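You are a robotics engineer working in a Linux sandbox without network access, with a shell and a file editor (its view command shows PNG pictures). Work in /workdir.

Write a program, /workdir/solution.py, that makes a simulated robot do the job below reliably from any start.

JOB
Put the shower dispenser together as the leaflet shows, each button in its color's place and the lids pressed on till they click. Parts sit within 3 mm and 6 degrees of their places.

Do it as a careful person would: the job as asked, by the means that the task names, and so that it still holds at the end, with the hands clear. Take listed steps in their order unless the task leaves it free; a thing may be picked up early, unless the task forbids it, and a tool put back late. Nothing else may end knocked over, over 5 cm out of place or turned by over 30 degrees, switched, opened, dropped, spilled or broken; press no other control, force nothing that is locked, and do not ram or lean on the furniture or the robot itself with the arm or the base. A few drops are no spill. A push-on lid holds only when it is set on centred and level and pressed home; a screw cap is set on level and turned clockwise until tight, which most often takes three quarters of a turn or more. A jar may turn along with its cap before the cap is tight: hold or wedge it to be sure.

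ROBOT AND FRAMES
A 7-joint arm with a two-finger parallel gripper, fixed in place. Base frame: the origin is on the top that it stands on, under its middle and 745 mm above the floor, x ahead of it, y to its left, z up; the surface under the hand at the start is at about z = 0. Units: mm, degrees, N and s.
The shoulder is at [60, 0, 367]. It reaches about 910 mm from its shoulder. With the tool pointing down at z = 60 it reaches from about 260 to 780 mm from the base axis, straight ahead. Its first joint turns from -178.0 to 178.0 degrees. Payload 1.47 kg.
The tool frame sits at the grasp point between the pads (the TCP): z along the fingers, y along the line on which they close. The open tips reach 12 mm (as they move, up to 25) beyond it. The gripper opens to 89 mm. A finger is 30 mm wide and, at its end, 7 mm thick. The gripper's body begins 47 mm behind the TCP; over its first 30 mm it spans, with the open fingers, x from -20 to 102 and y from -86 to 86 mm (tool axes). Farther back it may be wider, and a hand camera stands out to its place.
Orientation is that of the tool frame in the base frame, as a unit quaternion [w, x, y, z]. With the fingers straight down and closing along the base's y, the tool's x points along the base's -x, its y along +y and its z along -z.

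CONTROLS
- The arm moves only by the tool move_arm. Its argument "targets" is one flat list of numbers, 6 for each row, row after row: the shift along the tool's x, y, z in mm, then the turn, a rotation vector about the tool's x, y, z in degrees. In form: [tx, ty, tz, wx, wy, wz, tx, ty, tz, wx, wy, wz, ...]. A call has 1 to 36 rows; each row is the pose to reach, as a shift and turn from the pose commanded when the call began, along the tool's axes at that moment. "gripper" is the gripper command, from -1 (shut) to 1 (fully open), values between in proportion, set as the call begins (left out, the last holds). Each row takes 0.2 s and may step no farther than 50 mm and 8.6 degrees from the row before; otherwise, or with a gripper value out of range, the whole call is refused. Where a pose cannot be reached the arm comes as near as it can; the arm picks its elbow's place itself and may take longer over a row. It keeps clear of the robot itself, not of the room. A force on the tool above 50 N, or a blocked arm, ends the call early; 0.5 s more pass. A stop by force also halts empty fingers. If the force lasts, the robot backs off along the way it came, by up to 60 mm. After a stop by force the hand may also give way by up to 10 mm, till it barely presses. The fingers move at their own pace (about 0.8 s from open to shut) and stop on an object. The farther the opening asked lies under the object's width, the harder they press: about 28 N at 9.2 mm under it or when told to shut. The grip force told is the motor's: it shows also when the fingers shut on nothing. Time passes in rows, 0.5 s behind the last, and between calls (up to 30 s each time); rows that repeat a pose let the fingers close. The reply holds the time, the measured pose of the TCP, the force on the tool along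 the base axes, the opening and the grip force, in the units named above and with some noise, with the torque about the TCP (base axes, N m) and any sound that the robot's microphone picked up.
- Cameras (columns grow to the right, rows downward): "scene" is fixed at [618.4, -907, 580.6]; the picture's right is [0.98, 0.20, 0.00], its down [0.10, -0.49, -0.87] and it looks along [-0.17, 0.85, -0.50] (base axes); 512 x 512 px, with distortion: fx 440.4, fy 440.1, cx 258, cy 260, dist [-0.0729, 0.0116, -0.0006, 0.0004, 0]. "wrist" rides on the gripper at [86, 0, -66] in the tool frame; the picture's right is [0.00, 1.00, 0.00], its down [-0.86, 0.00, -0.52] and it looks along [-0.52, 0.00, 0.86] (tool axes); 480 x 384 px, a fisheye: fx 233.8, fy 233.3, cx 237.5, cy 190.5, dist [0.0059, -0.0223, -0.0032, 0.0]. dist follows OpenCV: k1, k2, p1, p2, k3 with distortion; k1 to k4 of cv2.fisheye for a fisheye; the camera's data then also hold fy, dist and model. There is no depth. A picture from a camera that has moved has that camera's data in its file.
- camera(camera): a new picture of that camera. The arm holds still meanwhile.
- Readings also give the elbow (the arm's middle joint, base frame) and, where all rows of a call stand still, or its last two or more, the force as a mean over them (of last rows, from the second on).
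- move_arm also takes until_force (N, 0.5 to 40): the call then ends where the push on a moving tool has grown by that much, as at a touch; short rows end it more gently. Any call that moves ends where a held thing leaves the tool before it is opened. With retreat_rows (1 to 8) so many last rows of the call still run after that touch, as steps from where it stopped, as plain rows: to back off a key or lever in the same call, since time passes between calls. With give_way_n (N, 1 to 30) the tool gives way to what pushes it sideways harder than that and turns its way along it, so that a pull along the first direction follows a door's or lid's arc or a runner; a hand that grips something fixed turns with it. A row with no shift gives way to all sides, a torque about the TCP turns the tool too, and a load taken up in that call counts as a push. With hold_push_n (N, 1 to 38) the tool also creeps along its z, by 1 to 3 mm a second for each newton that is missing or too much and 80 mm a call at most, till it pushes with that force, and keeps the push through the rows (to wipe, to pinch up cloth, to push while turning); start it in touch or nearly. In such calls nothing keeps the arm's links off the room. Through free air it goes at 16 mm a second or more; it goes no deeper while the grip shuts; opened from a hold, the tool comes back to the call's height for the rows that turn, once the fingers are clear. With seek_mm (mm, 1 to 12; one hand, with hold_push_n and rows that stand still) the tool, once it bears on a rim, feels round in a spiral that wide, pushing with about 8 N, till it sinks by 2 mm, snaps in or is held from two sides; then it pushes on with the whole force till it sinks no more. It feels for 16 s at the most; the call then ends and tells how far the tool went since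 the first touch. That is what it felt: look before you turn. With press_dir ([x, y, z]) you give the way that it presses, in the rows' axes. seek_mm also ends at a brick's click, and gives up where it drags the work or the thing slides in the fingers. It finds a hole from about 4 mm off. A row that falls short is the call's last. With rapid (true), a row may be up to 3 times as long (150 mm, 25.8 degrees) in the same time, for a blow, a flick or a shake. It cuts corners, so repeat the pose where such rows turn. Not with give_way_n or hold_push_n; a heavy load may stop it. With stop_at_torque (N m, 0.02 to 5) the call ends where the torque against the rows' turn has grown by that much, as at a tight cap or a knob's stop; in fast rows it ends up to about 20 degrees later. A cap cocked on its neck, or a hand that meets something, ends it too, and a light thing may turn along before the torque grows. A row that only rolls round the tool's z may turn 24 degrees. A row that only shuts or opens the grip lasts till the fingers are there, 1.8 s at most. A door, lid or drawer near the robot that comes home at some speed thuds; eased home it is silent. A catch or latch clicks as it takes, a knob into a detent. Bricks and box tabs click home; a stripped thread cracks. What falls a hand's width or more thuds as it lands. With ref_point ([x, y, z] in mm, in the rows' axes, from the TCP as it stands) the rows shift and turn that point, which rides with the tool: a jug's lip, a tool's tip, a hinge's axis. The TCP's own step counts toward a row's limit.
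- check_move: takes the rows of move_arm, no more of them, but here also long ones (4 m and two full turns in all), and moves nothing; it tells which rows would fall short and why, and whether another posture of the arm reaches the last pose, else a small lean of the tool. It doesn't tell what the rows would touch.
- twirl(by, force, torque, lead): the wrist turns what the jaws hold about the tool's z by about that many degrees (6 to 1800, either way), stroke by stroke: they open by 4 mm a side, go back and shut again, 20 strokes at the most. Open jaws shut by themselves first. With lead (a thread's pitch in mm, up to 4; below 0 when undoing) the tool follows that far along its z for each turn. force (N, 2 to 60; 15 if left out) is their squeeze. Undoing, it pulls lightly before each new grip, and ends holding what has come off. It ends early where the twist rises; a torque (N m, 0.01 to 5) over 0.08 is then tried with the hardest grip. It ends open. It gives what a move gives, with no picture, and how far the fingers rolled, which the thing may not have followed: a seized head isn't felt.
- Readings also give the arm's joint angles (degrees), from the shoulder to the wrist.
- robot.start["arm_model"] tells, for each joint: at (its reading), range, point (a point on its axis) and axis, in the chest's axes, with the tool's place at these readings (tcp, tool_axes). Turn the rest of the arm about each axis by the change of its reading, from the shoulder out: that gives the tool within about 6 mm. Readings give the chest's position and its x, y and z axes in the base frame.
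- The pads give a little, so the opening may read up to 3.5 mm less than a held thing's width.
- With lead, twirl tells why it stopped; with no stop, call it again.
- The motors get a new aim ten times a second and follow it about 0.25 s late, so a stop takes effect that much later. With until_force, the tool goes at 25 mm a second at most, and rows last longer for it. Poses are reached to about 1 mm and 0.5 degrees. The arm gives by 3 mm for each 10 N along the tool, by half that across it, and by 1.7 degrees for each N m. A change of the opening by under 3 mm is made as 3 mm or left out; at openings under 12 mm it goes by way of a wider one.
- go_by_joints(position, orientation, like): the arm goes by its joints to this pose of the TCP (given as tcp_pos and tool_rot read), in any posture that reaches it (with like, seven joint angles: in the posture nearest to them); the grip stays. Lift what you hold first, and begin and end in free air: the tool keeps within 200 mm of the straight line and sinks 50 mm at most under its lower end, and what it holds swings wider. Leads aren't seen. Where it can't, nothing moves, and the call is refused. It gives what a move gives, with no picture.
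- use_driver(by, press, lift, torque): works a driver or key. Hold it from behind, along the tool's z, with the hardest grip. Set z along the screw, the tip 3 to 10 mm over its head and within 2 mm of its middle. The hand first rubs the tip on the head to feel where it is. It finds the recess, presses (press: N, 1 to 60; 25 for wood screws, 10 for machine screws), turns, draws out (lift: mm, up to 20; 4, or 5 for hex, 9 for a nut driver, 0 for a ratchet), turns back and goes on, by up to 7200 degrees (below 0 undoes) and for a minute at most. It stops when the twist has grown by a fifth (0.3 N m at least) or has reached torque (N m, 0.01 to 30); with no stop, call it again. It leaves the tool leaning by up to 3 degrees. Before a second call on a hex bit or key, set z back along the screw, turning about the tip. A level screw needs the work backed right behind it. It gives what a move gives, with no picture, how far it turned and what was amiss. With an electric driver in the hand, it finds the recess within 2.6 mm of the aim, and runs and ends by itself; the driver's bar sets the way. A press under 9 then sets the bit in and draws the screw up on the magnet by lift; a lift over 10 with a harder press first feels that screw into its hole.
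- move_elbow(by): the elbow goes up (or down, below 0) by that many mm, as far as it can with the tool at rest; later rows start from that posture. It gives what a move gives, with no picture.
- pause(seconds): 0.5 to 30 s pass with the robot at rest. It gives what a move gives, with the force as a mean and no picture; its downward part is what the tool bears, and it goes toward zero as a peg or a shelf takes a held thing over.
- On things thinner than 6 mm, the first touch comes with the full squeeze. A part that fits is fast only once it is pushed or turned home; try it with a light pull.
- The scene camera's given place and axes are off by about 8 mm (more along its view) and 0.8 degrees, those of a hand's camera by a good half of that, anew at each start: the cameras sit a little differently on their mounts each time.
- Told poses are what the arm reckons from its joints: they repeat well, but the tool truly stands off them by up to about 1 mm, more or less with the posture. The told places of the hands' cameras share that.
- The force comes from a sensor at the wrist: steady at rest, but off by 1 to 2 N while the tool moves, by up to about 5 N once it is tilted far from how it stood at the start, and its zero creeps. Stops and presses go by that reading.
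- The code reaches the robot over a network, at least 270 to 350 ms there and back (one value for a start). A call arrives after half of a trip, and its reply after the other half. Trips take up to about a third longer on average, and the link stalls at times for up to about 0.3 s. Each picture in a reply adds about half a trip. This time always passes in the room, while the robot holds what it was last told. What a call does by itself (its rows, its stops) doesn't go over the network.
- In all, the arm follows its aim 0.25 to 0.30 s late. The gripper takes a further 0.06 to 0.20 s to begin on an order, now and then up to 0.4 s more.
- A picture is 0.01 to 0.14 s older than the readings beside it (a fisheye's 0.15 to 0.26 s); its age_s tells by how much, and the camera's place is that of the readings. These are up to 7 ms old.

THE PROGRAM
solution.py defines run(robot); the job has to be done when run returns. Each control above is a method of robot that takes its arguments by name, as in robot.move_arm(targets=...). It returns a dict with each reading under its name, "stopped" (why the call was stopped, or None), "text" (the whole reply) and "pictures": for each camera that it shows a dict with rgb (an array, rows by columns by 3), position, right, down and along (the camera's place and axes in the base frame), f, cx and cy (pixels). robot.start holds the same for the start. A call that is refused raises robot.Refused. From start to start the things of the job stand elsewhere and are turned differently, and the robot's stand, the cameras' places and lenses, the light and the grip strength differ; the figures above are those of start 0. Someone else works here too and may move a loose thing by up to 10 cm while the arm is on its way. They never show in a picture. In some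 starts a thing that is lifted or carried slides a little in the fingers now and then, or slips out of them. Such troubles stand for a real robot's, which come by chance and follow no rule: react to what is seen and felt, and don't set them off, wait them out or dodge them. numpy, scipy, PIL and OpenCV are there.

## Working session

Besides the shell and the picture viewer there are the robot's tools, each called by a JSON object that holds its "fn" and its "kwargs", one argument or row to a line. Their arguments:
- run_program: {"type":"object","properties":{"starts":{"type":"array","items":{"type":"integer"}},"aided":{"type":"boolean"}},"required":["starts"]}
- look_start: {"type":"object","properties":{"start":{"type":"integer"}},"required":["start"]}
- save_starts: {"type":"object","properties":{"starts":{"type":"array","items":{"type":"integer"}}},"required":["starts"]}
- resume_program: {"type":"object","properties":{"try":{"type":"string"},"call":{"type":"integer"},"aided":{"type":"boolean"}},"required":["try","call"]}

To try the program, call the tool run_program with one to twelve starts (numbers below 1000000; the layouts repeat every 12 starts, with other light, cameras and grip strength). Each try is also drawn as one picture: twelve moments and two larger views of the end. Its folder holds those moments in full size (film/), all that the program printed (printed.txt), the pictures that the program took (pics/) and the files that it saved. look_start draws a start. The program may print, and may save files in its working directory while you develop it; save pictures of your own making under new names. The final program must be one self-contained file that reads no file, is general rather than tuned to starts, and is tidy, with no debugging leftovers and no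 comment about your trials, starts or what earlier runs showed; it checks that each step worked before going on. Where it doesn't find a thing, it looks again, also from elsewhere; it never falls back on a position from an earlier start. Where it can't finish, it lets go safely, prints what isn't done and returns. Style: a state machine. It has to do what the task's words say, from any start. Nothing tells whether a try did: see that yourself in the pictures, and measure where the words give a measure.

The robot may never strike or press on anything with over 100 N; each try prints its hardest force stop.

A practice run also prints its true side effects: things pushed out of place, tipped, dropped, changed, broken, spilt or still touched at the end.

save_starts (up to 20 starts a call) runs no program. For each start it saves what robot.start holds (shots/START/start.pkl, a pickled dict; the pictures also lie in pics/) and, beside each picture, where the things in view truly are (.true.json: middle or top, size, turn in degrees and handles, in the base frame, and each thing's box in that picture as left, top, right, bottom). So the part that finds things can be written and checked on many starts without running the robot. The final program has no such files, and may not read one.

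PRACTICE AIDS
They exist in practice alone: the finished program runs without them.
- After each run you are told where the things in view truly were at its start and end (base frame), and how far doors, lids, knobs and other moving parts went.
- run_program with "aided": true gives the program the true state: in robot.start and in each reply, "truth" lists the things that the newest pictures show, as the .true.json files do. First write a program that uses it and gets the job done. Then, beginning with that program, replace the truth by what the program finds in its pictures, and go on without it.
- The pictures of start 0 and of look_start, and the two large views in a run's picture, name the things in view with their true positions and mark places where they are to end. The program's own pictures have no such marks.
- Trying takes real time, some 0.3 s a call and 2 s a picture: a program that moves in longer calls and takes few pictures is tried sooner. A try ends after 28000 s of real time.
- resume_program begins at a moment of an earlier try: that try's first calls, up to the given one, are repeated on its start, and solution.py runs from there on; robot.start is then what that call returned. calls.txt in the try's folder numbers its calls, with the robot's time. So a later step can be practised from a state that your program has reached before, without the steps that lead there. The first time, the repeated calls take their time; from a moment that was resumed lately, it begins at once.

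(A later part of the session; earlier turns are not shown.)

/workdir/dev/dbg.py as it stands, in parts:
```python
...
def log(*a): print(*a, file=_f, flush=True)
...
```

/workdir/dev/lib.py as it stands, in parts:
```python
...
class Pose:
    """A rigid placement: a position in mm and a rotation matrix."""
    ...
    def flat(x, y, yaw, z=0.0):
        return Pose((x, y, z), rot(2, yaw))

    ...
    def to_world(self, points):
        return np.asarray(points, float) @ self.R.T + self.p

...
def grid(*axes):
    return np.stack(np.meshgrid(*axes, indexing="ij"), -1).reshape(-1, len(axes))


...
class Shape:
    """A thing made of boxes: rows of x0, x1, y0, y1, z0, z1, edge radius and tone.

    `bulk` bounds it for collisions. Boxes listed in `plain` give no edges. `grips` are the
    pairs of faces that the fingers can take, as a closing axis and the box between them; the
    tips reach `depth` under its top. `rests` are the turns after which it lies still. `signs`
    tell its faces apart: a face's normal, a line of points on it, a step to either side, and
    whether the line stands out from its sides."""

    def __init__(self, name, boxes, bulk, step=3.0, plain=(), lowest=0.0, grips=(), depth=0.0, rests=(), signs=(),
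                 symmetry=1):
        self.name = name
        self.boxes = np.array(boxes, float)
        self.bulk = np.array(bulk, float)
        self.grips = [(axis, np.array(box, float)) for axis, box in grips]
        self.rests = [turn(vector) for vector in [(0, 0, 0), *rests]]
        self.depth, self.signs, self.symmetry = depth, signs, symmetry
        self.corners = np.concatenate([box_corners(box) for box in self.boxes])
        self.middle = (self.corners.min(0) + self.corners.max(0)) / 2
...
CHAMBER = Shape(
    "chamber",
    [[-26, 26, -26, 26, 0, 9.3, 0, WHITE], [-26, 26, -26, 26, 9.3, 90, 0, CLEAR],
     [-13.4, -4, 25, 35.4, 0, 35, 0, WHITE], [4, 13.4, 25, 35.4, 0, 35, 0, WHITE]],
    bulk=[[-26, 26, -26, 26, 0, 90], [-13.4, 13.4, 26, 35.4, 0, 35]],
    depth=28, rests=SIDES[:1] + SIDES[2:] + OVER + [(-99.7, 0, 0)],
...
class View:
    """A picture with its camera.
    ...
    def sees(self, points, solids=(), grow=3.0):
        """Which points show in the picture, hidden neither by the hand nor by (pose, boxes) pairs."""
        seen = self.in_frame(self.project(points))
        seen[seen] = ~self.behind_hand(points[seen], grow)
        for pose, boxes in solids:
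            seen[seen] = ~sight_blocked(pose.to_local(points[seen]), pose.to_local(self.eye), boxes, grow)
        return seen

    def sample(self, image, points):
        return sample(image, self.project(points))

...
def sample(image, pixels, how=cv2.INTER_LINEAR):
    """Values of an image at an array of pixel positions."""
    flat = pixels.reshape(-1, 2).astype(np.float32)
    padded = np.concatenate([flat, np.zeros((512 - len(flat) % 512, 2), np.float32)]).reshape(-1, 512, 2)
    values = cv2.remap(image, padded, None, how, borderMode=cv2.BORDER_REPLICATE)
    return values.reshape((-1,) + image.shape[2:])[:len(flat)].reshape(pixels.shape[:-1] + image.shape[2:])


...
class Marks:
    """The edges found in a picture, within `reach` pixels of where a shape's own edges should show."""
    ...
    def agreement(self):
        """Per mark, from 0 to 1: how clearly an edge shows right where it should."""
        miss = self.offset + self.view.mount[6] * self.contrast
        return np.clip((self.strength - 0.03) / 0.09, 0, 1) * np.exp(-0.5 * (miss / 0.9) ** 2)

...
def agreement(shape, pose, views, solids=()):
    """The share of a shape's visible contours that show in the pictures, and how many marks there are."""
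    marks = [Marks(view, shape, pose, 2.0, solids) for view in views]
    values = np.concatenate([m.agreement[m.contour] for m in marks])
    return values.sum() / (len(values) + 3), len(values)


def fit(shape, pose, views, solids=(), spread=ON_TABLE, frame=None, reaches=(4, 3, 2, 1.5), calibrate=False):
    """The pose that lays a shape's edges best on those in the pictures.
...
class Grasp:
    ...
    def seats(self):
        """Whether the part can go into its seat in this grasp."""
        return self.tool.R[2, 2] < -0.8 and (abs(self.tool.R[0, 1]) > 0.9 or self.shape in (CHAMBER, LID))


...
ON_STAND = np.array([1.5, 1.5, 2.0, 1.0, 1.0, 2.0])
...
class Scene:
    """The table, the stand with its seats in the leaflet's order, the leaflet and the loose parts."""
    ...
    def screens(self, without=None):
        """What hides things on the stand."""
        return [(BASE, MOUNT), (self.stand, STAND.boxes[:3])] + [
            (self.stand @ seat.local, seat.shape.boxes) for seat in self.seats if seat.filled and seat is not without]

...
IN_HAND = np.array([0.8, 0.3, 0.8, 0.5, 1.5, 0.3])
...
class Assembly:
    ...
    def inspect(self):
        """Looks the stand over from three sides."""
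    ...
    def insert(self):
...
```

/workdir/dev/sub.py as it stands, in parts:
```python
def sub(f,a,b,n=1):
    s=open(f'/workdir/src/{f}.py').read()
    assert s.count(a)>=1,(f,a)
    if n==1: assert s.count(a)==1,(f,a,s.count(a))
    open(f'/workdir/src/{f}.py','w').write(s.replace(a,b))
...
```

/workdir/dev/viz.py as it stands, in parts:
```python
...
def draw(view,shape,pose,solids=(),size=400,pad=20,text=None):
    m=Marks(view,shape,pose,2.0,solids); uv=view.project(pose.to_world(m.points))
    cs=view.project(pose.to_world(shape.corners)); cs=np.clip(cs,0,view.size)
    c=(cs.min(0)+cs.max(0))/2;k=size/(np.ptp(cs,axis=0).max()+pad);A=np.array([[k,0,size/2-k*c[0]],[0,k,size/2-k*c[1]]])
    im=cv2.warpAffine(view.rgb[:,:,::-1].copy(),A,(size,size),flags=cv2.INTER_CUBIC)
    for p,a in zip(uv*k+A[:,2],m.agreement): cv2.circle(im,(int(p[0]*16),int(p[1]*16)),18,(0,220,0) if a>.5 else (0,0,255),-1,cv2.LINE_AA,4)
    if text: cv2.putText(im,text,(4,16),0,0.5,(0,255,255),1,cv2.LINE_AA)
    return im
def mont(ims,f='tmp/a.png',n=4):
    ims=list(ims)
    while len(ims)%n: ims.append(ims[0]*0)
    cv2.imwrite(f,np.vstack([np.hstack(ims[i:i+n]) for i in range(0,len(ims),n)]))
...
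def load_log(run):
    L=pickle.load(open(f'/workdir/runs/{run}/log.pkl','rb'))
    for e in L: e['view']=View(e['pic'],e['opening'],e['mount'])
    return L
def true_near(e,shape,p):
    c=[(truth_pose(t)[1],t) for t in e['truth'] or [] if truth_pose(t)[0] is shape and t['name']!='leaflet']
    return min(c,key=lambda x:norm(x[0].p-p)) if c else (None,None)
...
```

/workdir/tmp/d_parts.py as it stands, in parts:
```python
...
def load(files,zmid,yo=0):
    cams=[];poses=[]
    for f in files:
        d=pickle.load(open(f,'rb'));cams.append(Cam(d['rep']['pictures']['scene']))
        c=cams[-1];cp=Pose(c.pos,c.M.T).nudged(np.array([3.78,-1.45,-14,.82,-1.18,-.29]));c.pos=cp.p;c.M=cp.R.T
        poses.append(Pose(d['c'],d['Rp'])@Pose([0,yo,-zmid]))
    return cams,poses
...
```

```bash
cd /workdir; cat src/c_view.py; cat dev/mkheld.py; cat dev/rep.py
```

```text
# ---------------------------------------------------------------- pictures

# The wrist camera in the tool frame; its axes are right, down and along.
WRIST_CAMERA = Pose((86.4, 0.0, -67.0), rot(1, -31.1) @ rot(2, 90))


def finger_reach(opening):
    """How far the fingertips stand beyond the TCP."""
    return np.sqrt(55.0 ** 2 - (opening / 2 - 9) ** 2) - 30


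def finger_boxes(opening):
    half, tip = opening / 2, finger_reach(opening)
    right = np.array([[-15.7, 15.7, half, half + 7.2, tip - 46, tip],
                      [-9, 9, half, half + 14, tip - 50, tip - 10],
                      [-16, 16, half - 3, half + 19, tip - 62, tip - 39],
                      [-9, 9, half, half + 32, -90, tip - 50],
                      [-9, 9, half, min(half + 48, 86), -90, tip - 58]])
    left = right[:, [0, 1, 3, 2, 4, 5]] * [1, 1, -1, -1, 1, 1]
    return np.concatenate([right, left])


PALM = np.array([[-20, 32, -51, 51, -100, -47], [-37, 38, -51, 51, -152, -90]], float)
FITTINGS = np.array([[70, 108, -17, 17, -100, -56], [35, 80, -7, 7, -128, -80], [-56, -20, -18, 18, -122, -82]], float)


class View:
    """A picture with its camera.

    `mount` corrects the told camera pose along its own axes; its seventh number is how many
    pixels a bright area spills over a black one."""

    def __init__(self, picture, opening=None, mount=np.zeros(7)):
        self.rgb = np.asarray(picture["rgb"])
        self.size = np.array(self.rgb.shape[1::-1])
        axes = np.array([picture["right"], picture["down"], picture["along"]], float).T
        self.told = Pose(picture["position"], Rotation.from_matrix(axes).as_matrix())
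        self.focal = np.array([picture["f"], picture.get("fy", picture["f"])])
        self.centre = np.array([picture["cx"], picture["cy"]])
        self.dist = np.array(picture.get("dist", np.zeros(5)), float)
        self.fisheye = picture.get("model") == "fisheye"
        self.opening = opening
        self.tool = self.told @ WRIST_CAMERA.inv()
        self.smooth = cv2.GaussianBlur(self.rgb.astype(np.float32), (0, 0), 0.6)
        self.set_mount(mount)

    def set_mount(self, mount):
        self.mount = mount
        self.camera = self.told.nudged(mount[:6])
        self.eye = self.camera.p

    def project(self, points, camera=None):
        local = (camera or self.camera).to_local(points)
        k, across, depth = self.dist, local[..., :2], local[..., 2]
        if self.fisheye:
            r = norm(across) + 1e-9
            t = np.arctan2(r, depth)
            bent = np.where(t < 1.3, t * np.polyval([k[3], k[2], k[1], k[0], 1], t * t), 9.0)
            return across * (bent / r)[..., None] * self.focal + self.centre
        flat = across / np.maximum(depth, 1e-3)[..., None]
        x, y = flat[..., 0], flat[..., 1]
        r2 = np.minimum(x * x + y * y, 2.0)
        skew = np.stack([2 * k[2] * x * y + k[3] * (r2 + 2 * x * x), k[2] * (r2 + 2 * y * y) + 2 * k[3] * x * y], -1)
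        bent = flat * np.polyval([k[4], k[1], k[0], 1], r2)[..., None] + np.clip(skew, -0.1, 0.1)
        return np.clip(bent * self.focal + self.centre, -1e4, 1e4)

    def in_frame(self, pixels, border=3):
        inside = ((pixels > border) & (pixels < self.size - 1 - border)).all(-1)
        return inside & (norm(pixels - self.centre) < 0.51 * self.size[0] - border) if self.fisheye else inside

    def behind_hand(self, points, grow):
        if self.opening is None:
            return np.zeros(len(points), bool)
        hand = np.concatenate([finger_boxes(self.opening), PALM + [0, 4, -4, 4, 0, 4]])
        return sight_blocked(self.tool.to_local(points), self.tool.to_local(self.eye), hand, grow)

    def sees(self, points, solids=(), grow=3.0):
        """Which points show in the picture, hidden neither by the hand nor by (pose, boxes) pairs."""
        seen = self.in_frame(self.project(points))
        seen[seen] = ~self.behind_hand(points[seen], grow)
        for pose, boxes in solids:
            seen[seen] = ~sight_blocked(pose.to_local(points[seen]), pose.to_local(self.eye), boxes, grow)
        return seen

    def sample(self, image, points):
        return sample(image, self.project(points))

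    def chroma(self):
        """Per pixel: warmth (red over blue), lean (magenta over green) and brightness, as logarithms."""
        r, g, b = np.log(cv2.GaussianBlur(self.smooth, (0, 0), 0.6) + 8).transpose(2, 0, 1)
        return np.stack([r - b, r + b - 2 * g, (r + g + b) / 3], -1)

    def bare(self):
        """The chroma that the bare wooden top would have at each pixel."""
        chroma = self.chroma
        warmth, lean = chroma[..., 0], chroma[..., 1]
        brown = (warmth > 0.3) & (warmth < 1.3) & (lean > -0.15) & (lean < 0.35)
        if brown.mean() < 0.01:
            return np.broadcast_to(np.float32([0.7, 0.05, 4.4]), chroma.shape)
        typical = np.median(chroma[brown & (warmth >= np.percentile(warmth[brown], 30))], 0)
        expected = np.broadcast_to(typical, chroma.shape)
        for _ in range(3):
            ratio = warmth / expected[..., 0]
            wood = (ratio > 0.72) & (ratio < 1.4) & (np.abs(lean - expected[..., 1]) < 0.15)
            wood = cv2.erode(wood.astype(np.float32), np.ones((5, 5)))
            weight = cv2.blur(cv2.blur(wood, (35, 35)), (35, 35))[..., None]
            total = cv2.blur(cv2.blur(chroma * wood[..., None], (35, 35)), (35, 35))
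            expected = (total + 0.02 * typical) / (weight + 0.02)
        return expected

    def foreign(self):
        """Per pixel, from 0 where it shows bare wood to 1 where it shows something else."""
        ratio = self.chroma[..., 0] / self.bare[..., 0]
        _, lean, brightness = (self.chroma - self.bare).transpose(2, 0, 1)
        signs = [(0.85 - ratio) / 0.3, (ratio - 1.3) / 0.3, (np.abs(lean) - 0.12) / 0.15, (brightness - 0.3) / 0.25]
        return np.clip(np.max(signs, 0), 0, 1).astype(np.float32)

    def vivid(self):
        """Per pixel, from 0 for wood and greys to 1 for a strong colour."""
        warmth, lean = self.chroma[..., 0], self.chroma[..., 1] - self.bare[..., 1]
        signs = [(warmth / self.bare[..., 0] - 1.25) / 0.3, (np.abs(lean) - 0.2) / 0.2, (-warmth - 0.4) / 0.3]
        return np.clip(np.max(signs, 0), 0, 1).astype(np.float32)

    def unlike_wall(self):
        """Per pixel, 1 where it is too green or too blue to show a wall."""
        return ((self.chroma[..., 0] < -0.25) | (self.chroma[..., 1] - self.bare[..., 1] < -0.25)).astype(np.float32)


def sample(image, pixels, how=cv2.INTER_LINEAR):
    """Values of an image at an array of pixel positions."""
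    flat = pixels.reshape(-1, 2).astype(np.float32)
    padded = np.concatenate([flat, np.zeros((512 - len(flat) % 512, 2), np.float32)]).reshape(-1, 512, 2)
    values = cv2.remap(image, padded, None, how, borderMode=cv2.BORDER_REPLICATE)
    return values.reshape((-1,) + image.shape[2:])[:len(flat)].reshape(pixels.shape[:-1] + image.shape[2:])
from viz import *
import sys
# dataset of in-hand pictures: nominal grasp, truth displacement
D=[]
for d in sorted(sum([glob.glob(f'/workdir/runs/{a}*') for a in sys.argv[1:]],[])):
    run=d.split('/')[-1]
    try: L=pickle.load(open(d+'/log.pkl','rb'))
    except Exception: continue
    nominal=None; k=0
    for e in L:
        if not e['load']: nominal=None; continue
        if e['where'][0]=='carry' or nominal is None: nominal=e['load'][1]; k+=1
        if e['where'][0] not in('carry','sight_seat'): continue
        v=View(e['pic'],e['opening'],e['mount']); sh=SHAPES[e['load'][0]]; p=v.tool@Pose(*nominal)
        c=p.to_world(sh.middle); t=[t for t in e['truth'] or [] if t['name']!='leaflet' and truth_pose(t)[0] is sh and norm(np.array(t['centre'])-c)<25]
        D.append(dict(run=run,k=k,n=e['n'],pic=e['pic'],opening=e['opening'],mount=e['mount'],shape=sh.name,nominal=nominal,stand=e['stand'],filled=e['filled'],where=e['where'][0],
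            d=(np.array(t[0]['centre'])-c) if t else None, R=v.tool.R))
pickle.dump(D,open('/workdir/tmp/held.pkl','wb')); print(len(D),sum(x['d'] is not None for x in D))
import itertools
for key,g in itertools.groupby(D,lambda x:(x['run'],x['k'])):
    g=list(g); ds=[x['d'] for x in g if x['d'] is not None]
    if ds and max(norm(d) for d in ds)>2.6:
        R=g[0]['R']; print(key[0][:3],key[0][9:],g[0]['n'],g[0]['shape'],f'lean {np.degrees(np.arcsin(-R[2,0])):.0f}',*['-' if x['d'] is None else '(%.0f %.0f %.0f)'%tuple(x['d']@x['R']) for x in g][:7])
import re,sys,glob
for f in sorted(sum([glob.glob(f'/workdir/runs/{a}*/log.txt') for a in sys.argv[1:]],[])):
    L=open(f).read().split('\n'); out=[]; st=''; n=0
    for i,l in enumerate(L):
        if l and l[0]!=' ' and not l.startswith('SETB'): st=l.split()[0]
        if l.startswith('insert'): n=0
        if st=='insert' and 'sight_seat stand' in l: n+=1
        if st=='verify' and 'seated' in l: w=l.split(); out.append(f"{w[1][0]}{float(w[3].split('/')[0])*100:.0f}"+('' if n==2 else f'x{n-1}'))
        if 'SLID' in l and (not out or out[-1][0]!='S'): out.append(f'S@{i}')
        if l.startswith(('straighten','press','set_down')): out.append(f'{l.split()[0]}@{i}')
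        if l.startswith('SETBACK'): out.append(f"[{l[8:].replace('the ','')[:34]}@{i}]")
        if l.startswith('     review'): out.append(f'<{l[12:90].strip()}>')
        if 'Traceback' in l: out.append(f'CRASH@{i}')
    print(f[14:-8],' '.join(out))
```

```bash
cd /workdir; export OMP_NUM_THREADS=1; cat > dev/t52.py <<'E'
from viz import *
import sys
run=sys.argv[1]; ns=list(map(int,sys.argv[2:])); L=load_log(run); ims=[]
for e in L:
    if e['n'] in ns:
        v=e['view']
        if e['load']: p=v.tool@Pose(*e['load'][1])
        elif e['where'][0]=='verify' or e['where'][1]=='inspect': p=Pose(*e['stand'])@Scene().seats[e['seat']].local
        else: p=Pose(*e['part'][1])
        ims.append(draw(v,CHAMBER,p,size=380,pad=50,text=str(e['n'])))
mont(ims,n=4)
E
python dev/t52.py 032_start39 433 435 438 441 446 467 470 $(grep -A1 "verify t=868" runs/032_start39/log.txt | grep -o "#[0-9]*" | tr -d '#') $(sed -n 701,709p runs/032_start39/log.txt | grep look | grep -o "#[0-9]*" | tr -d '#') && ls -la tmp/a.png
```

```text
-rw-r--r-- 1 agent agent 1731802 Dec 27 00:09 tmp/a.png
```

View /workdir/tmp/a.png

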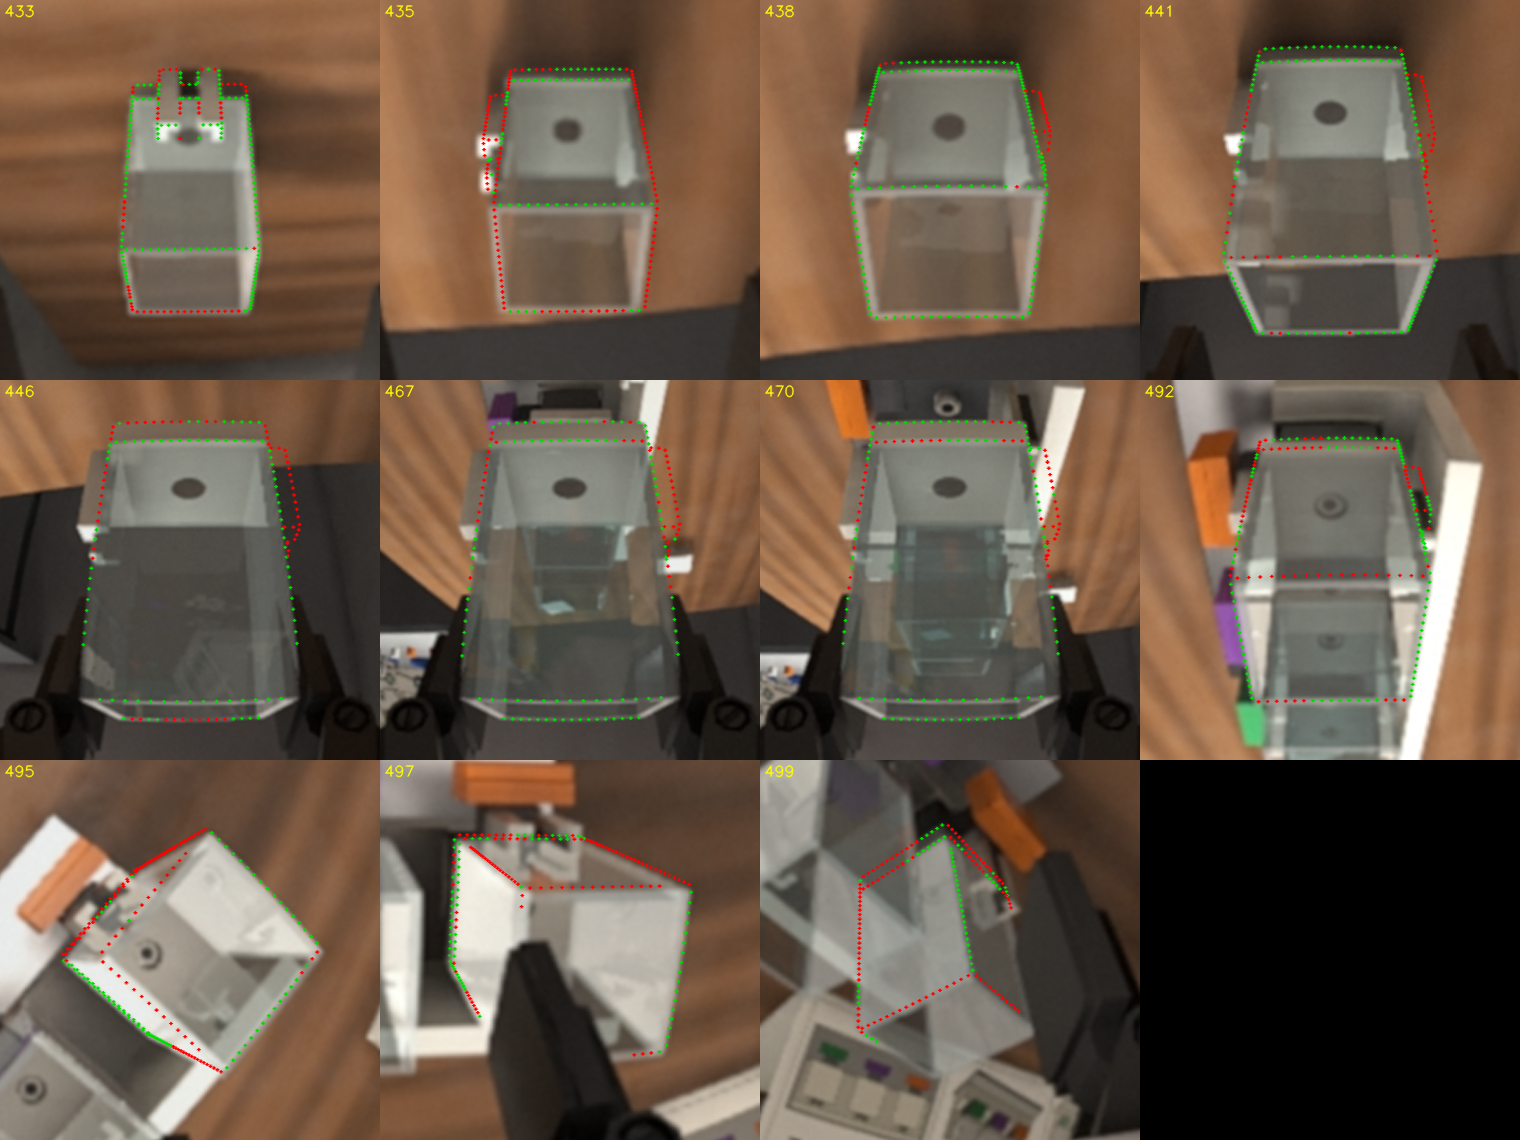

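```bash
cd /workdir; export OMP_NUM_THREADS=1; cat > dev/mkexam.py <<'E'
from viz import *
import sys
D=[]
for d in sorted(sum([glob.glob(f'/workdir/runs/{a}*') for a in sys.argv[1:]],[])):
    run=d.split('/')[-1]
    try: L=pickle.load(open(d+'/log.pkl','rb'))
    except Exception: continue
    groups=[]
    for e in L:
        w=e['where'][1] if e['where'][0]=='look_from' else e['where'][0]
        if w not in ('examine','pick','carry','verify','inspect','sight_seat') or not e['part']: continue
        if w!='inspect' and e['part'][0] not in('chamber','pump'): continue
        if groups and groups[-1][0]==w and e['n']-groups[-1][1][-1]['n']<=(7 if w!='sight_seat' else 4) and len(groups[-1][1])<(3 if w=='inspect' else 2): groups[-1][1].append(e)
        else: groups.append((w,[e]))
    for w,g in groups:
        if not g[0]['truth']: continue
        D.append(dict(run=run,where=w,looks=g))
pickle.dump(D,open('/workdir/tmp/exam.pkl','wb')); import collections; print(collections.Counter((x['where'],x['looks'][0]['part'][0]) for x in D))
E
python dev/mkexam.py 027 029 030 032; ls -la tmp/exam.pkl; python - <<'E'
import pickle
D=pickle.load(open('/workdir/tmp/exam.pkl','rb'))
print([t for t in D[0]['looks'][0]['truth']][:3])
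E
```

```text
Counter({('pick', 'pump'): 96, ('examine', 'pump'): 95, ('sight_seat', 'pump'): 86, ('carry', 'pump'): 74, ('verify', 'pump'): 69, ('examine', 'chamber'): 65, ('pick', 'chamber'): 65, ('carry', 'chamber'): 58, ('sight_seat', 'chamber'): 58, ('verify', 'chamber'): 57, ('inspect', 'button'): 34, ('inspect', 'pump'): 33, ('inspect', 'lid'): 21, ('inspect', 'chamber'): 20})
-rw-r--r-- 1 agent agent 825985973 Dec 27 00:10 tmp/exam.pkl
[{'name': 'dispenser stand', 'centre': [34.0, 496.0, 61.0], 'size': [240.0, 130.0, 122.0], 'yaw': -38.0, 'tilt': 0, 'foot_top_z': [0.0, 122.0]}, {'name': 'pump', 'centre': [-197.0, 21.0, 21.0], 'size': [40.0, 68.0, 42.0], 'yaw': 151.0, 'tilt': 0, 'foot_top_z': [0.0, 42.0]}, {'name': 'orange button', 'centre': [-138.0, 309.0, 15.0], 'size': [44.0, 16.0, 30.0], 'yaw': -15.0, 'tilt': 0, 'foot_top_z': [0.0, 30.0]}]
```

```bash
cd /workdir; export OMP_NUM_THREADS=1; python - <<'E'
import pickle
D=pickle.load(open('/workdir/tmp/exam.pkl','rb'))
pickle.dump([x for x in D if x['looks'][0]['part'][0]=='chamber' or (x['where']=='inspect' and x['looks'][0]['part'][0]=='lid')],open('tmp/exam_c.pkl','wb'))
pickle.dump([x for x in D if x['looks'][0]['part'][0]=='pump' and x['where'] in('examine','carry','verify')],open('tmp/exam_p.pkl','wb'))
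E
rm tmp/exam.pkl
cat > dev/t53.py <<'E'
from viz import *
D=pickle.load(open('/workdir/tmp/exam_c.pkl','rb'))
def hook_edges(pose,views,solids):
    tot=0;n=0
    for v in views:
        m=Marks(v,CHAMBER,pose,2.0,solids); h=CHAMBER.point[m.index][:,1]>27
        tot+=(m.agreement[h]-0.3).sum(); n+=h.sum()
    return tot/len(views),n
TOP=grid([-11.5,11.5],[28.5,31,33.5],[35])
def tops(pose,views,solids):
    out=[]
    for v in views:
        for s in (1,-1):
            line=grid([11.3*s],[29,31,33.5],[35]); a=line+[7*s,0,0]; b=line*[0,1,1]
            P=pose.to_world(np.array([line,a,b])); 
            if not v.sees(np.vstack(P),solids,grow=1.0).all(): continue
            t=v.sample(v.chroma,P)[...,2].mean(1)
            out.append(min(t[0]-t[1],t[0]-t[2]))
    return np.mean(out) if out else np.nan
for x in D:
    if x['where']!='examine': continue
    g=x['looks']; views=[View(e['pic'],e['opening'],e['mount']) for e in g]
    tp,t=true_near(g[0],CHAMBER,Pose(*g[0]['part'][1]).p)
    if t is None or t['tilt']>5: continue
    pose=fit(CHAMBER,tp,views)
    H=[pose@Pose.flat(0,0,a) for a in (0,90,180,270)]
    print(x['run'][:3],x['run'][9:],g[0]['n'],len(views),'edges',*['%5.1f'%hook_edges(p,views,())[0] for p in H],' tops',*['%5.2f'%tops(p,views,()) for p in H])
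E
python dev/t53.py
```

```text
027 28 333 2 edges  15.8  -3.6  -3.7  -7.0  tops  0.13 -0.07 -0.14 -0.19
027 28 377 2 edges   5.1  -2.3  -9.7  -8.6  tops  0.02 -0.16 -0.09 -0.02
027 28 420 2 edges   7.5  -1.5  -4.8 -11.2  tops  0.33 -0.16 -0.07 -0.06
027 29 413 2 edges  20.7  -3.6   3.5  -4.7  tops  0.65 -0.10 -0.07 -0.16
027 29 483 2 edges   7.4  -9.0  -7.2  -3.3  tops  0.72 -0.17 -0.07 -0.12
027 29 527 2 edges  24.4 -10.6   0.6  -2.7  tops  0.30 -0.08 -0.15 -0.17
027 29 573 2 edges   7.1  -2.9  -8.7  -9.0  tops  0.19 -0.14 -0.13 -0.13
027 30 423 2 edges   7.1  -1.7  -9.6 -11.1  tops  0.17 -0.09 -0.09 -0.09
027 30 466 2 edges  17.9  -9.5  -2.3  -3.9  tops  0.45 -0.16 -0.13 -0.09
027 30 510 2 edges  12.3  -3.9  -2.7 -11.1  tops  0.46 -0.10 -0.10 -0.12
027 33 318 2 edges   8.9  -0.8  -7.0 -13.2  tops  0.34 -0.19 -0.13 -0.10
027 33 363 2 edges  20.1  -4.2  -1.9 -10.2  tops  0.50 -0.04 -0.12 -0.13
027 33 406 2 edges   7.9  -0.7  -7.6 -12.8  tops  0.48 -0.11 -0.17 -0.08
027 34 415 2 edges  19.9 -12.5  -2.0  -2.9  tops  0.32 -0.07 -0.13 -0.12
027 34 462 2 edges  20.3 -10.1  -2.5  -2.4  tops  0.32 -0.09 -0.10 -0.13
027 34 507 2 edges  19.7  -4.0  -2.8 -12.2  tops  0.25 -0.12 -0.08 -0.13
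029 25 476 2 edges  21.1 -10.3  -1.4  -0.8  tops  0.21 -0.09 -0.14 -0.19
029 25 520 2 edges   5.2  -3.2  -7.5 -11.5  tops  0.59 -0.15 -0.16 -0.08
029 25 565 2 edges   8.3   0.0  -4.7 -12.0  tops  0.58 -0.01 -0.15 -0.03
029 27 405 2 edges   7.5  -5.8 -12.6  -4.2  tops  0.04 -0.12 -0.11 -0.11
029 27 448 2 edges  23.2 -11.3  -3.2  -2.6  tops  0.34 -0.07 -0.07 -0.13
029 27 493 2 edges  17.5   1.1  -0.9 -13.6  tops  0.71 -0.03 -0.11 -0.05
029 46 415 2 edges  15.8  -3.6  -3.7  -8.3  tops  0.28 -0.09 -0.08 -0.16
029 46 461 2 edges  17.1  -3.4   0.8  -8.2  tops  0.32 -0.06 -0.09 -0.17
029 46 505 2 edges  15.7  -9.2  -2.5  -4.2  tops  0.47 -0.15 -0.12 -0.11
030 23 322 2 edges  20.6  -3.7  -2.3 -10.1  tops  0.44 -0.06 -0.15 -0.16
030 23 365 2 edges   6.5  -3.8  -7.7 -11.4  tops  0.51 -0.10 -0.13 -0.16
030 23 409 2 edges   9.5 -12.6  -6.5  -2.8  tops  0.38 -0.13 -0.12 -0.10
030 23 473 2 edges  14.6 -11.6  -3.6  -3.7  tops  0.33 -0.04 -0.07 -0.09
030 26 390 2 edges   8.2  -2.1  -5.1  -9.5  tops  0.37 -0.13 -0.14 -0.07
030 26 435 2 edges   8.8  -0.6  -8.7 -10.0  tops  0.38 -0.13 -0.14 -0.08
030 26 479 2 edges  21.5  -5.3   0.0  -0.4  tops  0.41 -0.05  0.06 -0.07
030 35 347 2 edges  19.6  -4.1  -0.3 -11.1  tops  0.46 -0.08 -0.18 -0.15
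030 35 392 2 edges   6.3  -3.9  -6.3 -11.3  tops  0.57 -0.15 -0.14 -0.20
030 35 437 2 edges   7.7 -10.2  -7.2  -3.1  tops  0.32 -0.08 -0.15 -0.17
030 46 363 2 edges   7.7 -12.0  -7.4  -2.2  tops  0.11 -0.06 -0.10 -0.15
030 46 407 2 edges   9.2 -11.5  -4.1  -2.2  tops  0.42 -0.11 -0.13 -0.17
030 46 451 2 edges   5.5  -9.6  -8.8  -2.6  tops  0.37 -0.17 -0.12 -0.12
030 47 328 2 edges  17.8  -3.1  -1.1  -8.9  tops  0.40 -0.07 -0.16 -0.17
030 47 372 2 edges   6.5  -4.4  -7.0  -5.5  tops  0.49 -0.11 -0.16 -0.22
030 47 417 2 edges   8.3 -12.7  -5.3   0.4  tops  0.39 -0.11 -0.16 -0.17
032 36 405 2 edges   8.6 -10.8 -10.5  -4.1  tops  0.37 -0.04 -0.07 -0.09
032 36 450 2 edges  17.9  -3.6  -2.3 -12.9  tops  0.39 -0.09 -0.06 -0.08
032 36 495 2 edges  18.6 -11.9  -4.0  -2.2  tops  0.32 -0.01 -0.03 -0.10
032 36 519 2 edges  14.8 -11.7  -3.0  -2.6  tops  0.22 -0.01 -0.08 -0.09
032 37 350 2 edges  21.2  -3.2  -2.3 -10.8  tops  0.43 -0.08 -0.13 -0.14
032 37 393 2 edges   5.7  -3.9  -8.6 -12.4  tops  0.50 -0.08 -0.07 -0.07
032 37 437 2 edges   6.5  -3.8  -8.3 -13.0  tops  0.54 -0.09 -0.05 -0.06
032 39 323 2 edges   7.7  -3.2 -10.5 -12.8  tops  0.10 -0.13 -0.06 -0.11
032 39 366 2 edges  18.4 -12.8  -3.2  -3.8  tops  0.28 -0.02 -0.07 -0.11
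032 39 389 2 edges  17.6 -12.7  -3.7  -4.1  tops  0.34 -0.04 -0.10 -0.12
032 39 433 2 edges  12.5  -4.1  -3.3 -12.5  tops  0.47 -0.02 -0.06 -0.14
032 40 313 2 edges   7.5  -3.6 -11.4  -9.7  tops  0.17 -0.07 -0.05 -0.08
032 40 356 2 edges  13.5  -2.7  -3.5 -11.1  tops  0.17 -0.09 -0.09 -0.08
032 40 400 2 edges   5.3 -10.0  -9.1  -3.3  tops  0.54 -0.12 -0.03 -0.07
032 41 336 2 edges  19.6  -8.7  -1.7  -4.0  tops  0.58 -0.16 -0.10 -0.06
032 41 380 2 edges  25.9  -3.9  -1.5  -9.0  tops  0.66 -0.05 -0.09 -0.19
032 41 423 2 edges   6.8  -1.5  -3.5 -13.1  tops  0.34 -0.16 -0.13 -0.05
032 42 381 2 edges  17.4  -2.9  -3.7 -10.8  tops  0.16 -0.05 -0.05 -0.05
032 42 426 2 edges  22.6  -2.3  -3.1 -12.2  tops  0.34 -0.12 -0.13 -0.04
032 42 472 2 edges  16.7  -4.1  -3.4 -10.1  tops  0.54 -0.09 -0.03 -0.16
```

```bash
cd /workdir; export OMP_NUM_THREADS=1; cat > dev/t54.py <<'E'
from viz import *
import sys
D=pickle.load(open('/workdir/tmp/exam_c.pkl','rb'))
def hook_edges(pose,views,solids):
    a=[]
    for v in views:
        m=Marks(v,CHAMBER,pose,2.0,solids); h=CHAMBER.point[m.index][:,1]>27
        a.append(m.agreement[h])
    a=np.concatenate(a); return a.sum(),len(a)
out=[]
for x in D:
    w=x['where']
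    g=x['looks']; views=[View(e['pic'],e['opening'],e['mount']) for e in g]; e=g[0]
    sc=Scene(); sc.stand=Pose(*e['stand'])
    for s,f in zip(sc.seats,e['filled']): s.filled=f
    cases=[]
    if w in('pick','examine'):
        tp,t=true_near(e,CHAMBER,Pose(*e['part'][1]).p)
        if t is None or t['tilt']>5: continue
        cases=[(fit(CHAMBER,tp,views),())]
    elif w in('carry','sight_seat'):
        views=views[:1]; v=views[0]; p=v.tool@Pose(*e['load'][1]); cases=[(fit(CHAMBER,p,views,sc.screens(),IN_HAND,v.tool@Pose((0,0,12)),reaches=(3,2,1.5)),sc.screens())]
    else:
        for s in ([sc.seats[e['seat']]] if w=='verify' else [s for s in sc.seats if s.filled and s.shape is CHAMBER]):
            tg=sc.stand@s.local; cases.append((fit(CHAMBER,tg,views,sc.screens(s),spread=ON_STAND,frame=tg),sc.screens(s)))
    for pose,sol in cases:
        out.append((w+e['part'][0][0],x['run'],e['n'],len(views),[hook_edges(pose@Pose.flat(0,0,a),views,sol) for a in (0,90,180,270)]))
pickle.dump(out,open('tmp/hooks.pkl','wb'))
E
python dev/t54.py; cat > dev/t55.py <<'E'
import pickle,numpy as np
O=pickle.load(open('tmp/hooks.pkl','rb'))
for name,f in (('sum.3',lambda s,n,k:(s-.3*n)/k),('sum.2',lambda s,n,k:(s-.2*n)/k),('mean',lambda s,n,k:100*(s+2)/(n+10))):
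    print(name)
    for w in sorted({o[0] for o in O}):
        r=sorted((round(f(*o[4][0],o[3])-max(f(*a,o[3]) for a in o[4][1:]),1),o[1][1:3]+'_'+o[1][9:],o[2]) for o in O if o[0]==w)
        print('  ',w,len(r),'med',r[len(r)//2][0],*['%s(%s/%s)'%t for t in r[:7]])
E
python dev/t55.py
```

```text
sum.3
   carryc 58 med 4.7 -12.7(32_39/446) -7.7(32_39/336) 0.0(27_33/376) 0.0(29_25/578) 0.0(29_27/418) 0.0(29_27/506) 0.0(30_26/492)
   examinec 61 med 16.2 7.4(27_28/377) 7.9(30_47/417) 8.1(30_46/451) 8.3(29_25/520) 8.3(29_25/565) 8.3(32_41/423) 8.6(27_33/406)
   inspectc 58 med 2.2 -15.4(32_39/495) -1.9(30_47/460) -1.5(32_40/445) -1.0(32_39/495) 0.2(27_29/618) 0.3(27_28/463) 0.4(27_28/463)
   inspectl 63 med 2.0 -15.9(32_39/642) -2.6(30_47/612) -0.6(32_40/596) -0.2(27_29/856) -0.0(27_28/611) 0.1(27_29/907) 0.6(29_46/699)
   pickc 61 med 3.0 -3.6(32_39/328) -2.3(29_27/410) -2.0(27_33/368) -1.7(27_28/382) -1.0(30_26/440) -0.3(27_29/420) -0.1(30_26/484)
   sight_seatc 58 med 3.1 -7.3(32_39/338) -7.3(32_39/467) -0.3(29_27/508) -0.2(30_26/405) 0.0(27_33/378) 0.0(29_25/581) 0.0(29_25/603)
   verifyc 57 med 0.8 -12.1(32_39/492) -8.3(27_34/549) -5.9(29_27/490) -5.2(27_33/404) -4.2(30_35/478) -4.0(27_34/505) -3.6(32_36/448)
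sum.2
   carryc 58 med 3.4 -12.6(32_39/446) -8.9(32_39/336) -0.5(32_42/439) -0.3(27_28/390) 0.0(27_33/376) 0.0(29_25/578) 0.0(29_27/418)
   examinec 61 med 19.0 7.5(27_28/377) 7.8(32_41/423) 8.2(30_47/417) 8.3(30_46/451) 8.4(29_25/520) 8.7(32_40/400) 8.9(27_30/423)
   inspectc 58 med 0.0 -19.8(32_39/495) -3.3(30_47/460) -3.1(32_40/445) -2.9(32_41/467) -2.5(27_29/618) -2.5(32_39/495) -2.3(32_41/467)
   inspectl 63 med -0.1 -20.1(32_39/642) -4.1(30_47/612) -2.8(27_28/611) -2.4(32_41/590) -2.2(32_40/596) -1.5(27_29/907) -1.5(27_29/958)
   pickc 61 med 3.4 -5.1(32_39/328) -4.4(27_28/382) -3.1(30_26/440) -2.7(29_27/410) -2.5(27_33/368) -2.3(32_40/318) -1.8(27_28/338)
   sight_seatc 58 med 2.5 -8.5(32_39/338) -7.2(32_39/467) -2.4(29_27/508) -1.8(30_26/405) -1.4(32_37/365) -1.3(29_27/420) -1.2(29_25/491)
   verifyc 57 med -0.4 -12.2(32_39/492) -9.0(27_34/549) -7.6(29_27/490) -6.1(27_33/404) -4.7(32_36/448) -4.6(30_35/478) -4.3(27_28/418)
mean
   carryc 58 med 12.5 -40.6(32_39/336) -37.8(32_39/446) -2.1(32_42/439) -0.9(27_28/390) 0.0(27_33/376) 0.0(29_25/578) 0.0(29_27/418)
   examinec 61 med 50.8 8.9(27_29/413) 28.7(29_27/493) 34.1(29_46/461) 38.5(27_28/377) 38.8(30_47/417) 39.4(32_41/423) 41.5(29_25/520)
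   inspectc 58 med 0.0 -41.7(32_39/495) -19.2(30_47/460) -16.1(32_40/445) -13.5(32_39/495) -7.2(27_28/463) -6.4(27_29/618) -5.5(27_28/463)
   inspectl 63 med -0.3 -44.4(32_39/642) -22.8(30_47/612) -11.2(32_40/596) -8.7(27_29/856) -7.0(27_28/611) -6.8(27_29/907) -6.0(29_46/699)
   pickc 61 med 24.6 -31.7(29_27/410) -26.1(27_33/368) -25.7(32_39/328) -14.0(27_28/382) -12.0(30_26/440) -8.8(27_29/420) -7.3(32_40/318)
   sight_seatc 58 med 15.0 -38.5(32_39/338) -21.8(32_39/467) -7.8(29_27/508) -6.9(30_26/405) -5.6(32_37/365) -4.6(29_25/491) -3.6(29_27/420)
   verifyc 57 med -1.7 -33.6(32_39/492) -32.4(27_33/404) -22.7(27_34/549) -19.7(32_39/364) -14.3(29_27/490) -13.5(27_34/505) -11.4(27_28/418)
```

```bash
cd /workdir; export OMP_NUM_THREADS=1; cat > dev/t56.py <<'E'
from viz import *
import sys
ims=[]
for a in sys.argv[1:]:
    run,ns=a.split(':'); ns=list(map(int,ns.split(','))); L=load_log(run.replace('_','_start'))
    for e in L:
        if e['n'] in ns:
            v=e['view']
            if e['load']: p=v.tool@Pose(*e['load'][1])
            elif e['where'][0]=='verify' or e['where'][1]=='inspect': p=Pose(*e['stand'])@Scene().seats[e['seat']].local
            else: p=Pose(*e['part'][1])
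            ims.append(draw(v,CHAMBER,p,size=380,pad=50,text=run+' '+str(e['n'])))
mont(ims,n=4)
E
python dev/t56.py 032_39:328,331,336,338,364 027_34:549 029_27:490,410,418 027_33:404,376 030_47:460 && ls -la tmp/a.png
```

```text
-rw-r--r-- 1 agent agent 1841450 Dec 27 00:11 tmp/a.png
```

View /workdir/tmp/a.png

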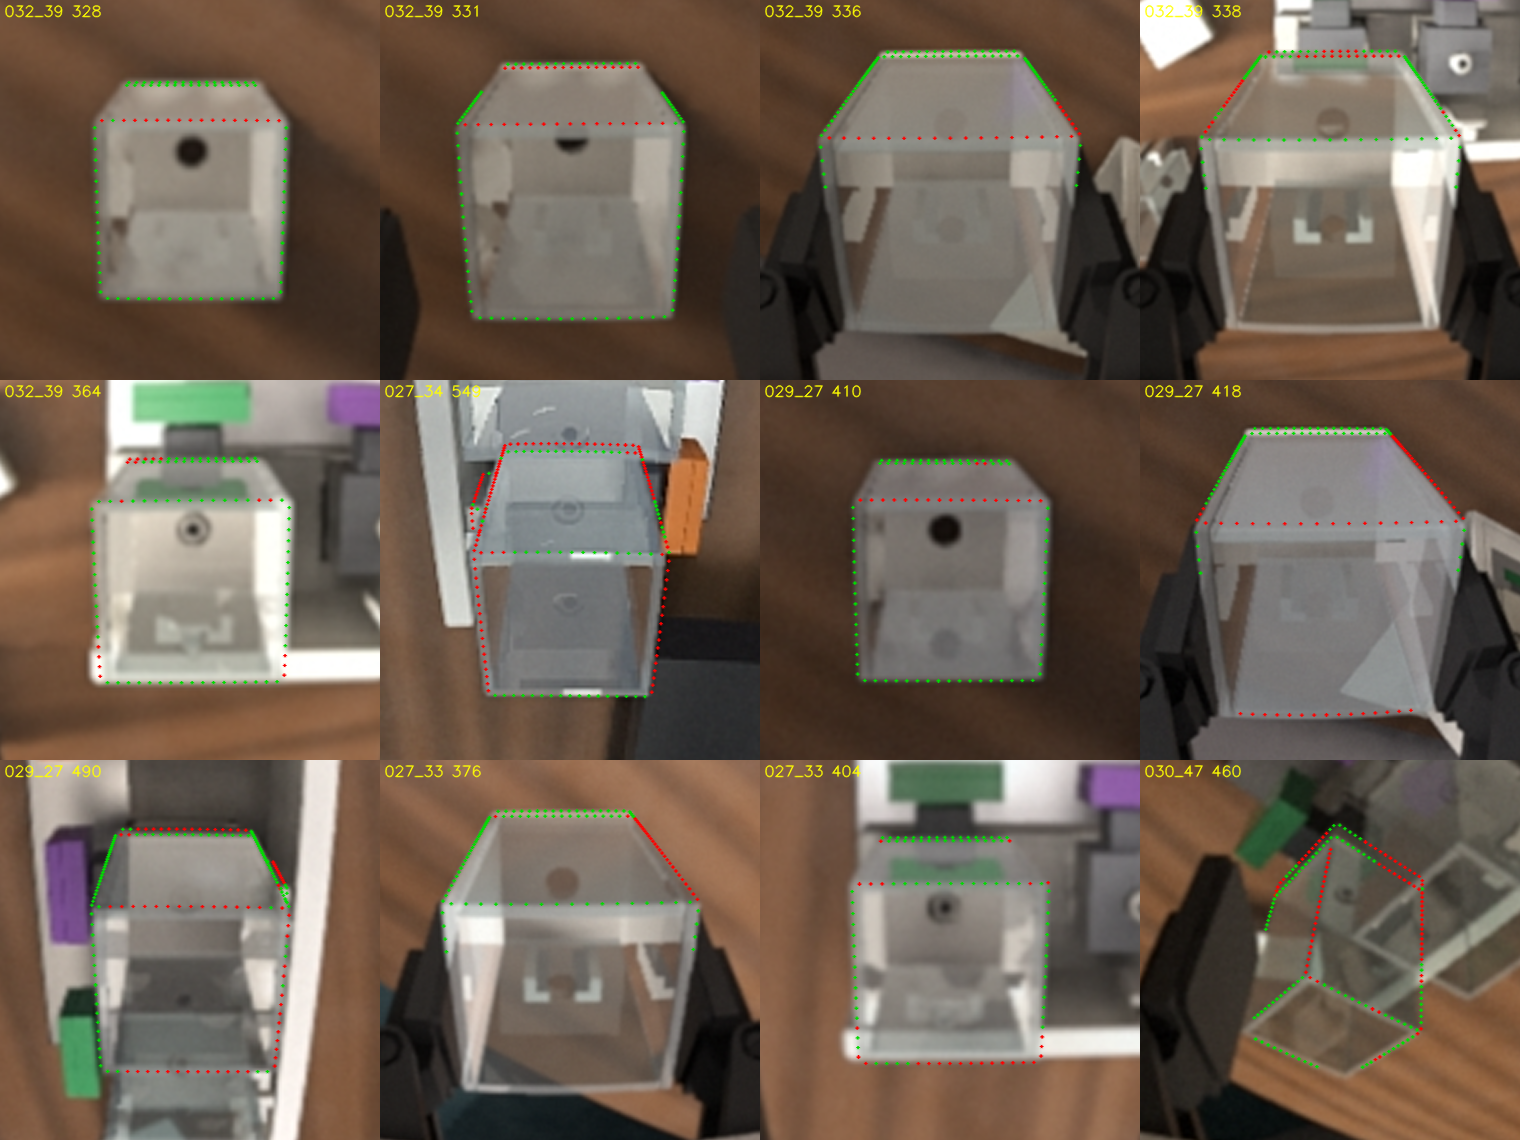

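```bash
cd /workdir; export OMP_NUM_THREADS=1; cp -r src dev/src_032; python - <<'E'
import sys; sys.path.insert(0,'dev')
from sub import *
import inspect; print(inspect.getsource(sub))
sub('b_shapes','''    `bulk` bounds it for collisions. Boxes listed in `plain` give no edges. `grips` are the
    pairs of faces that the fingers can take, as a closing axis and the box between them; the
    tips reach `depth` under its top. `rests` are the turns after which it lies still. `signs`
    tell its faces apart: a face's normal, a line of points on it, a step to either side, and
    whether the line stands out from its sides."""

    def __init__(self, name, boxes, bulk, step=3.0, plain=(), lowest=0.0, grips=(), depth=0.0, rests=(), signs=(),
                 symmetry=1):''','''    `bulk` bounds it for collisions. Boxes listed in `plain` give no edges; those in `keys` tell
    which way a square body is turned. `grips` are the pairs of faces that the fingers can take,
    as a closing axis and the box between them; the tips reach `depth` under its top. `rests` are
    the turns after which it lies still. `signs` tell its faces apart: a face's normal, a line of
    points on it, a step to either side, and whether the line stands out from its sides."""

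    def __init__(self, name, boxes, bulk, step=3.0, plain=(), keys=(), lowest=0.0, grips=(), depth=0.0, rests=(),
                 signs=(), symmetry=1):''') if False else None
E
ls src; cat dev/sub.py
```

```text
def sub(f,a,b,n=1):
    s=open(f'/workdir/src/{f}.py').read()
    assert s.count(a)>=1,(f,a)
    if n==1: assert s.count(a)==1,(f,a,s.count(a))
    open(f'/workdir/src/{f}.py','w').write(s.replace(a,b))

a_geom.py
b_shapes.py
c_view.py
d_plan.py
e_arm.py
f_table.py
g_fit.py
h_find.py
i_grasp.py
j_scene.py
k_job.py
def sub(f,a,b,n=1):
    s=open(f'/workdir/src/{f}.py').read()
    assert s.count(a)>=1,(f,a)
    if n==1: assert s.count(a)==1,(f,a,s.count(a))
    open(f'/workdir/src/{f}.py','w').write(s.replace(a,b))
def between(f,a,b,new):
    s=open(f'/workdir/src/{f}.py').read(); i=s.index(a); j=s.index(b,i)
    open(f'/workdir/src/{f}.py','w').write(s[:i]+new+s[j:])
```

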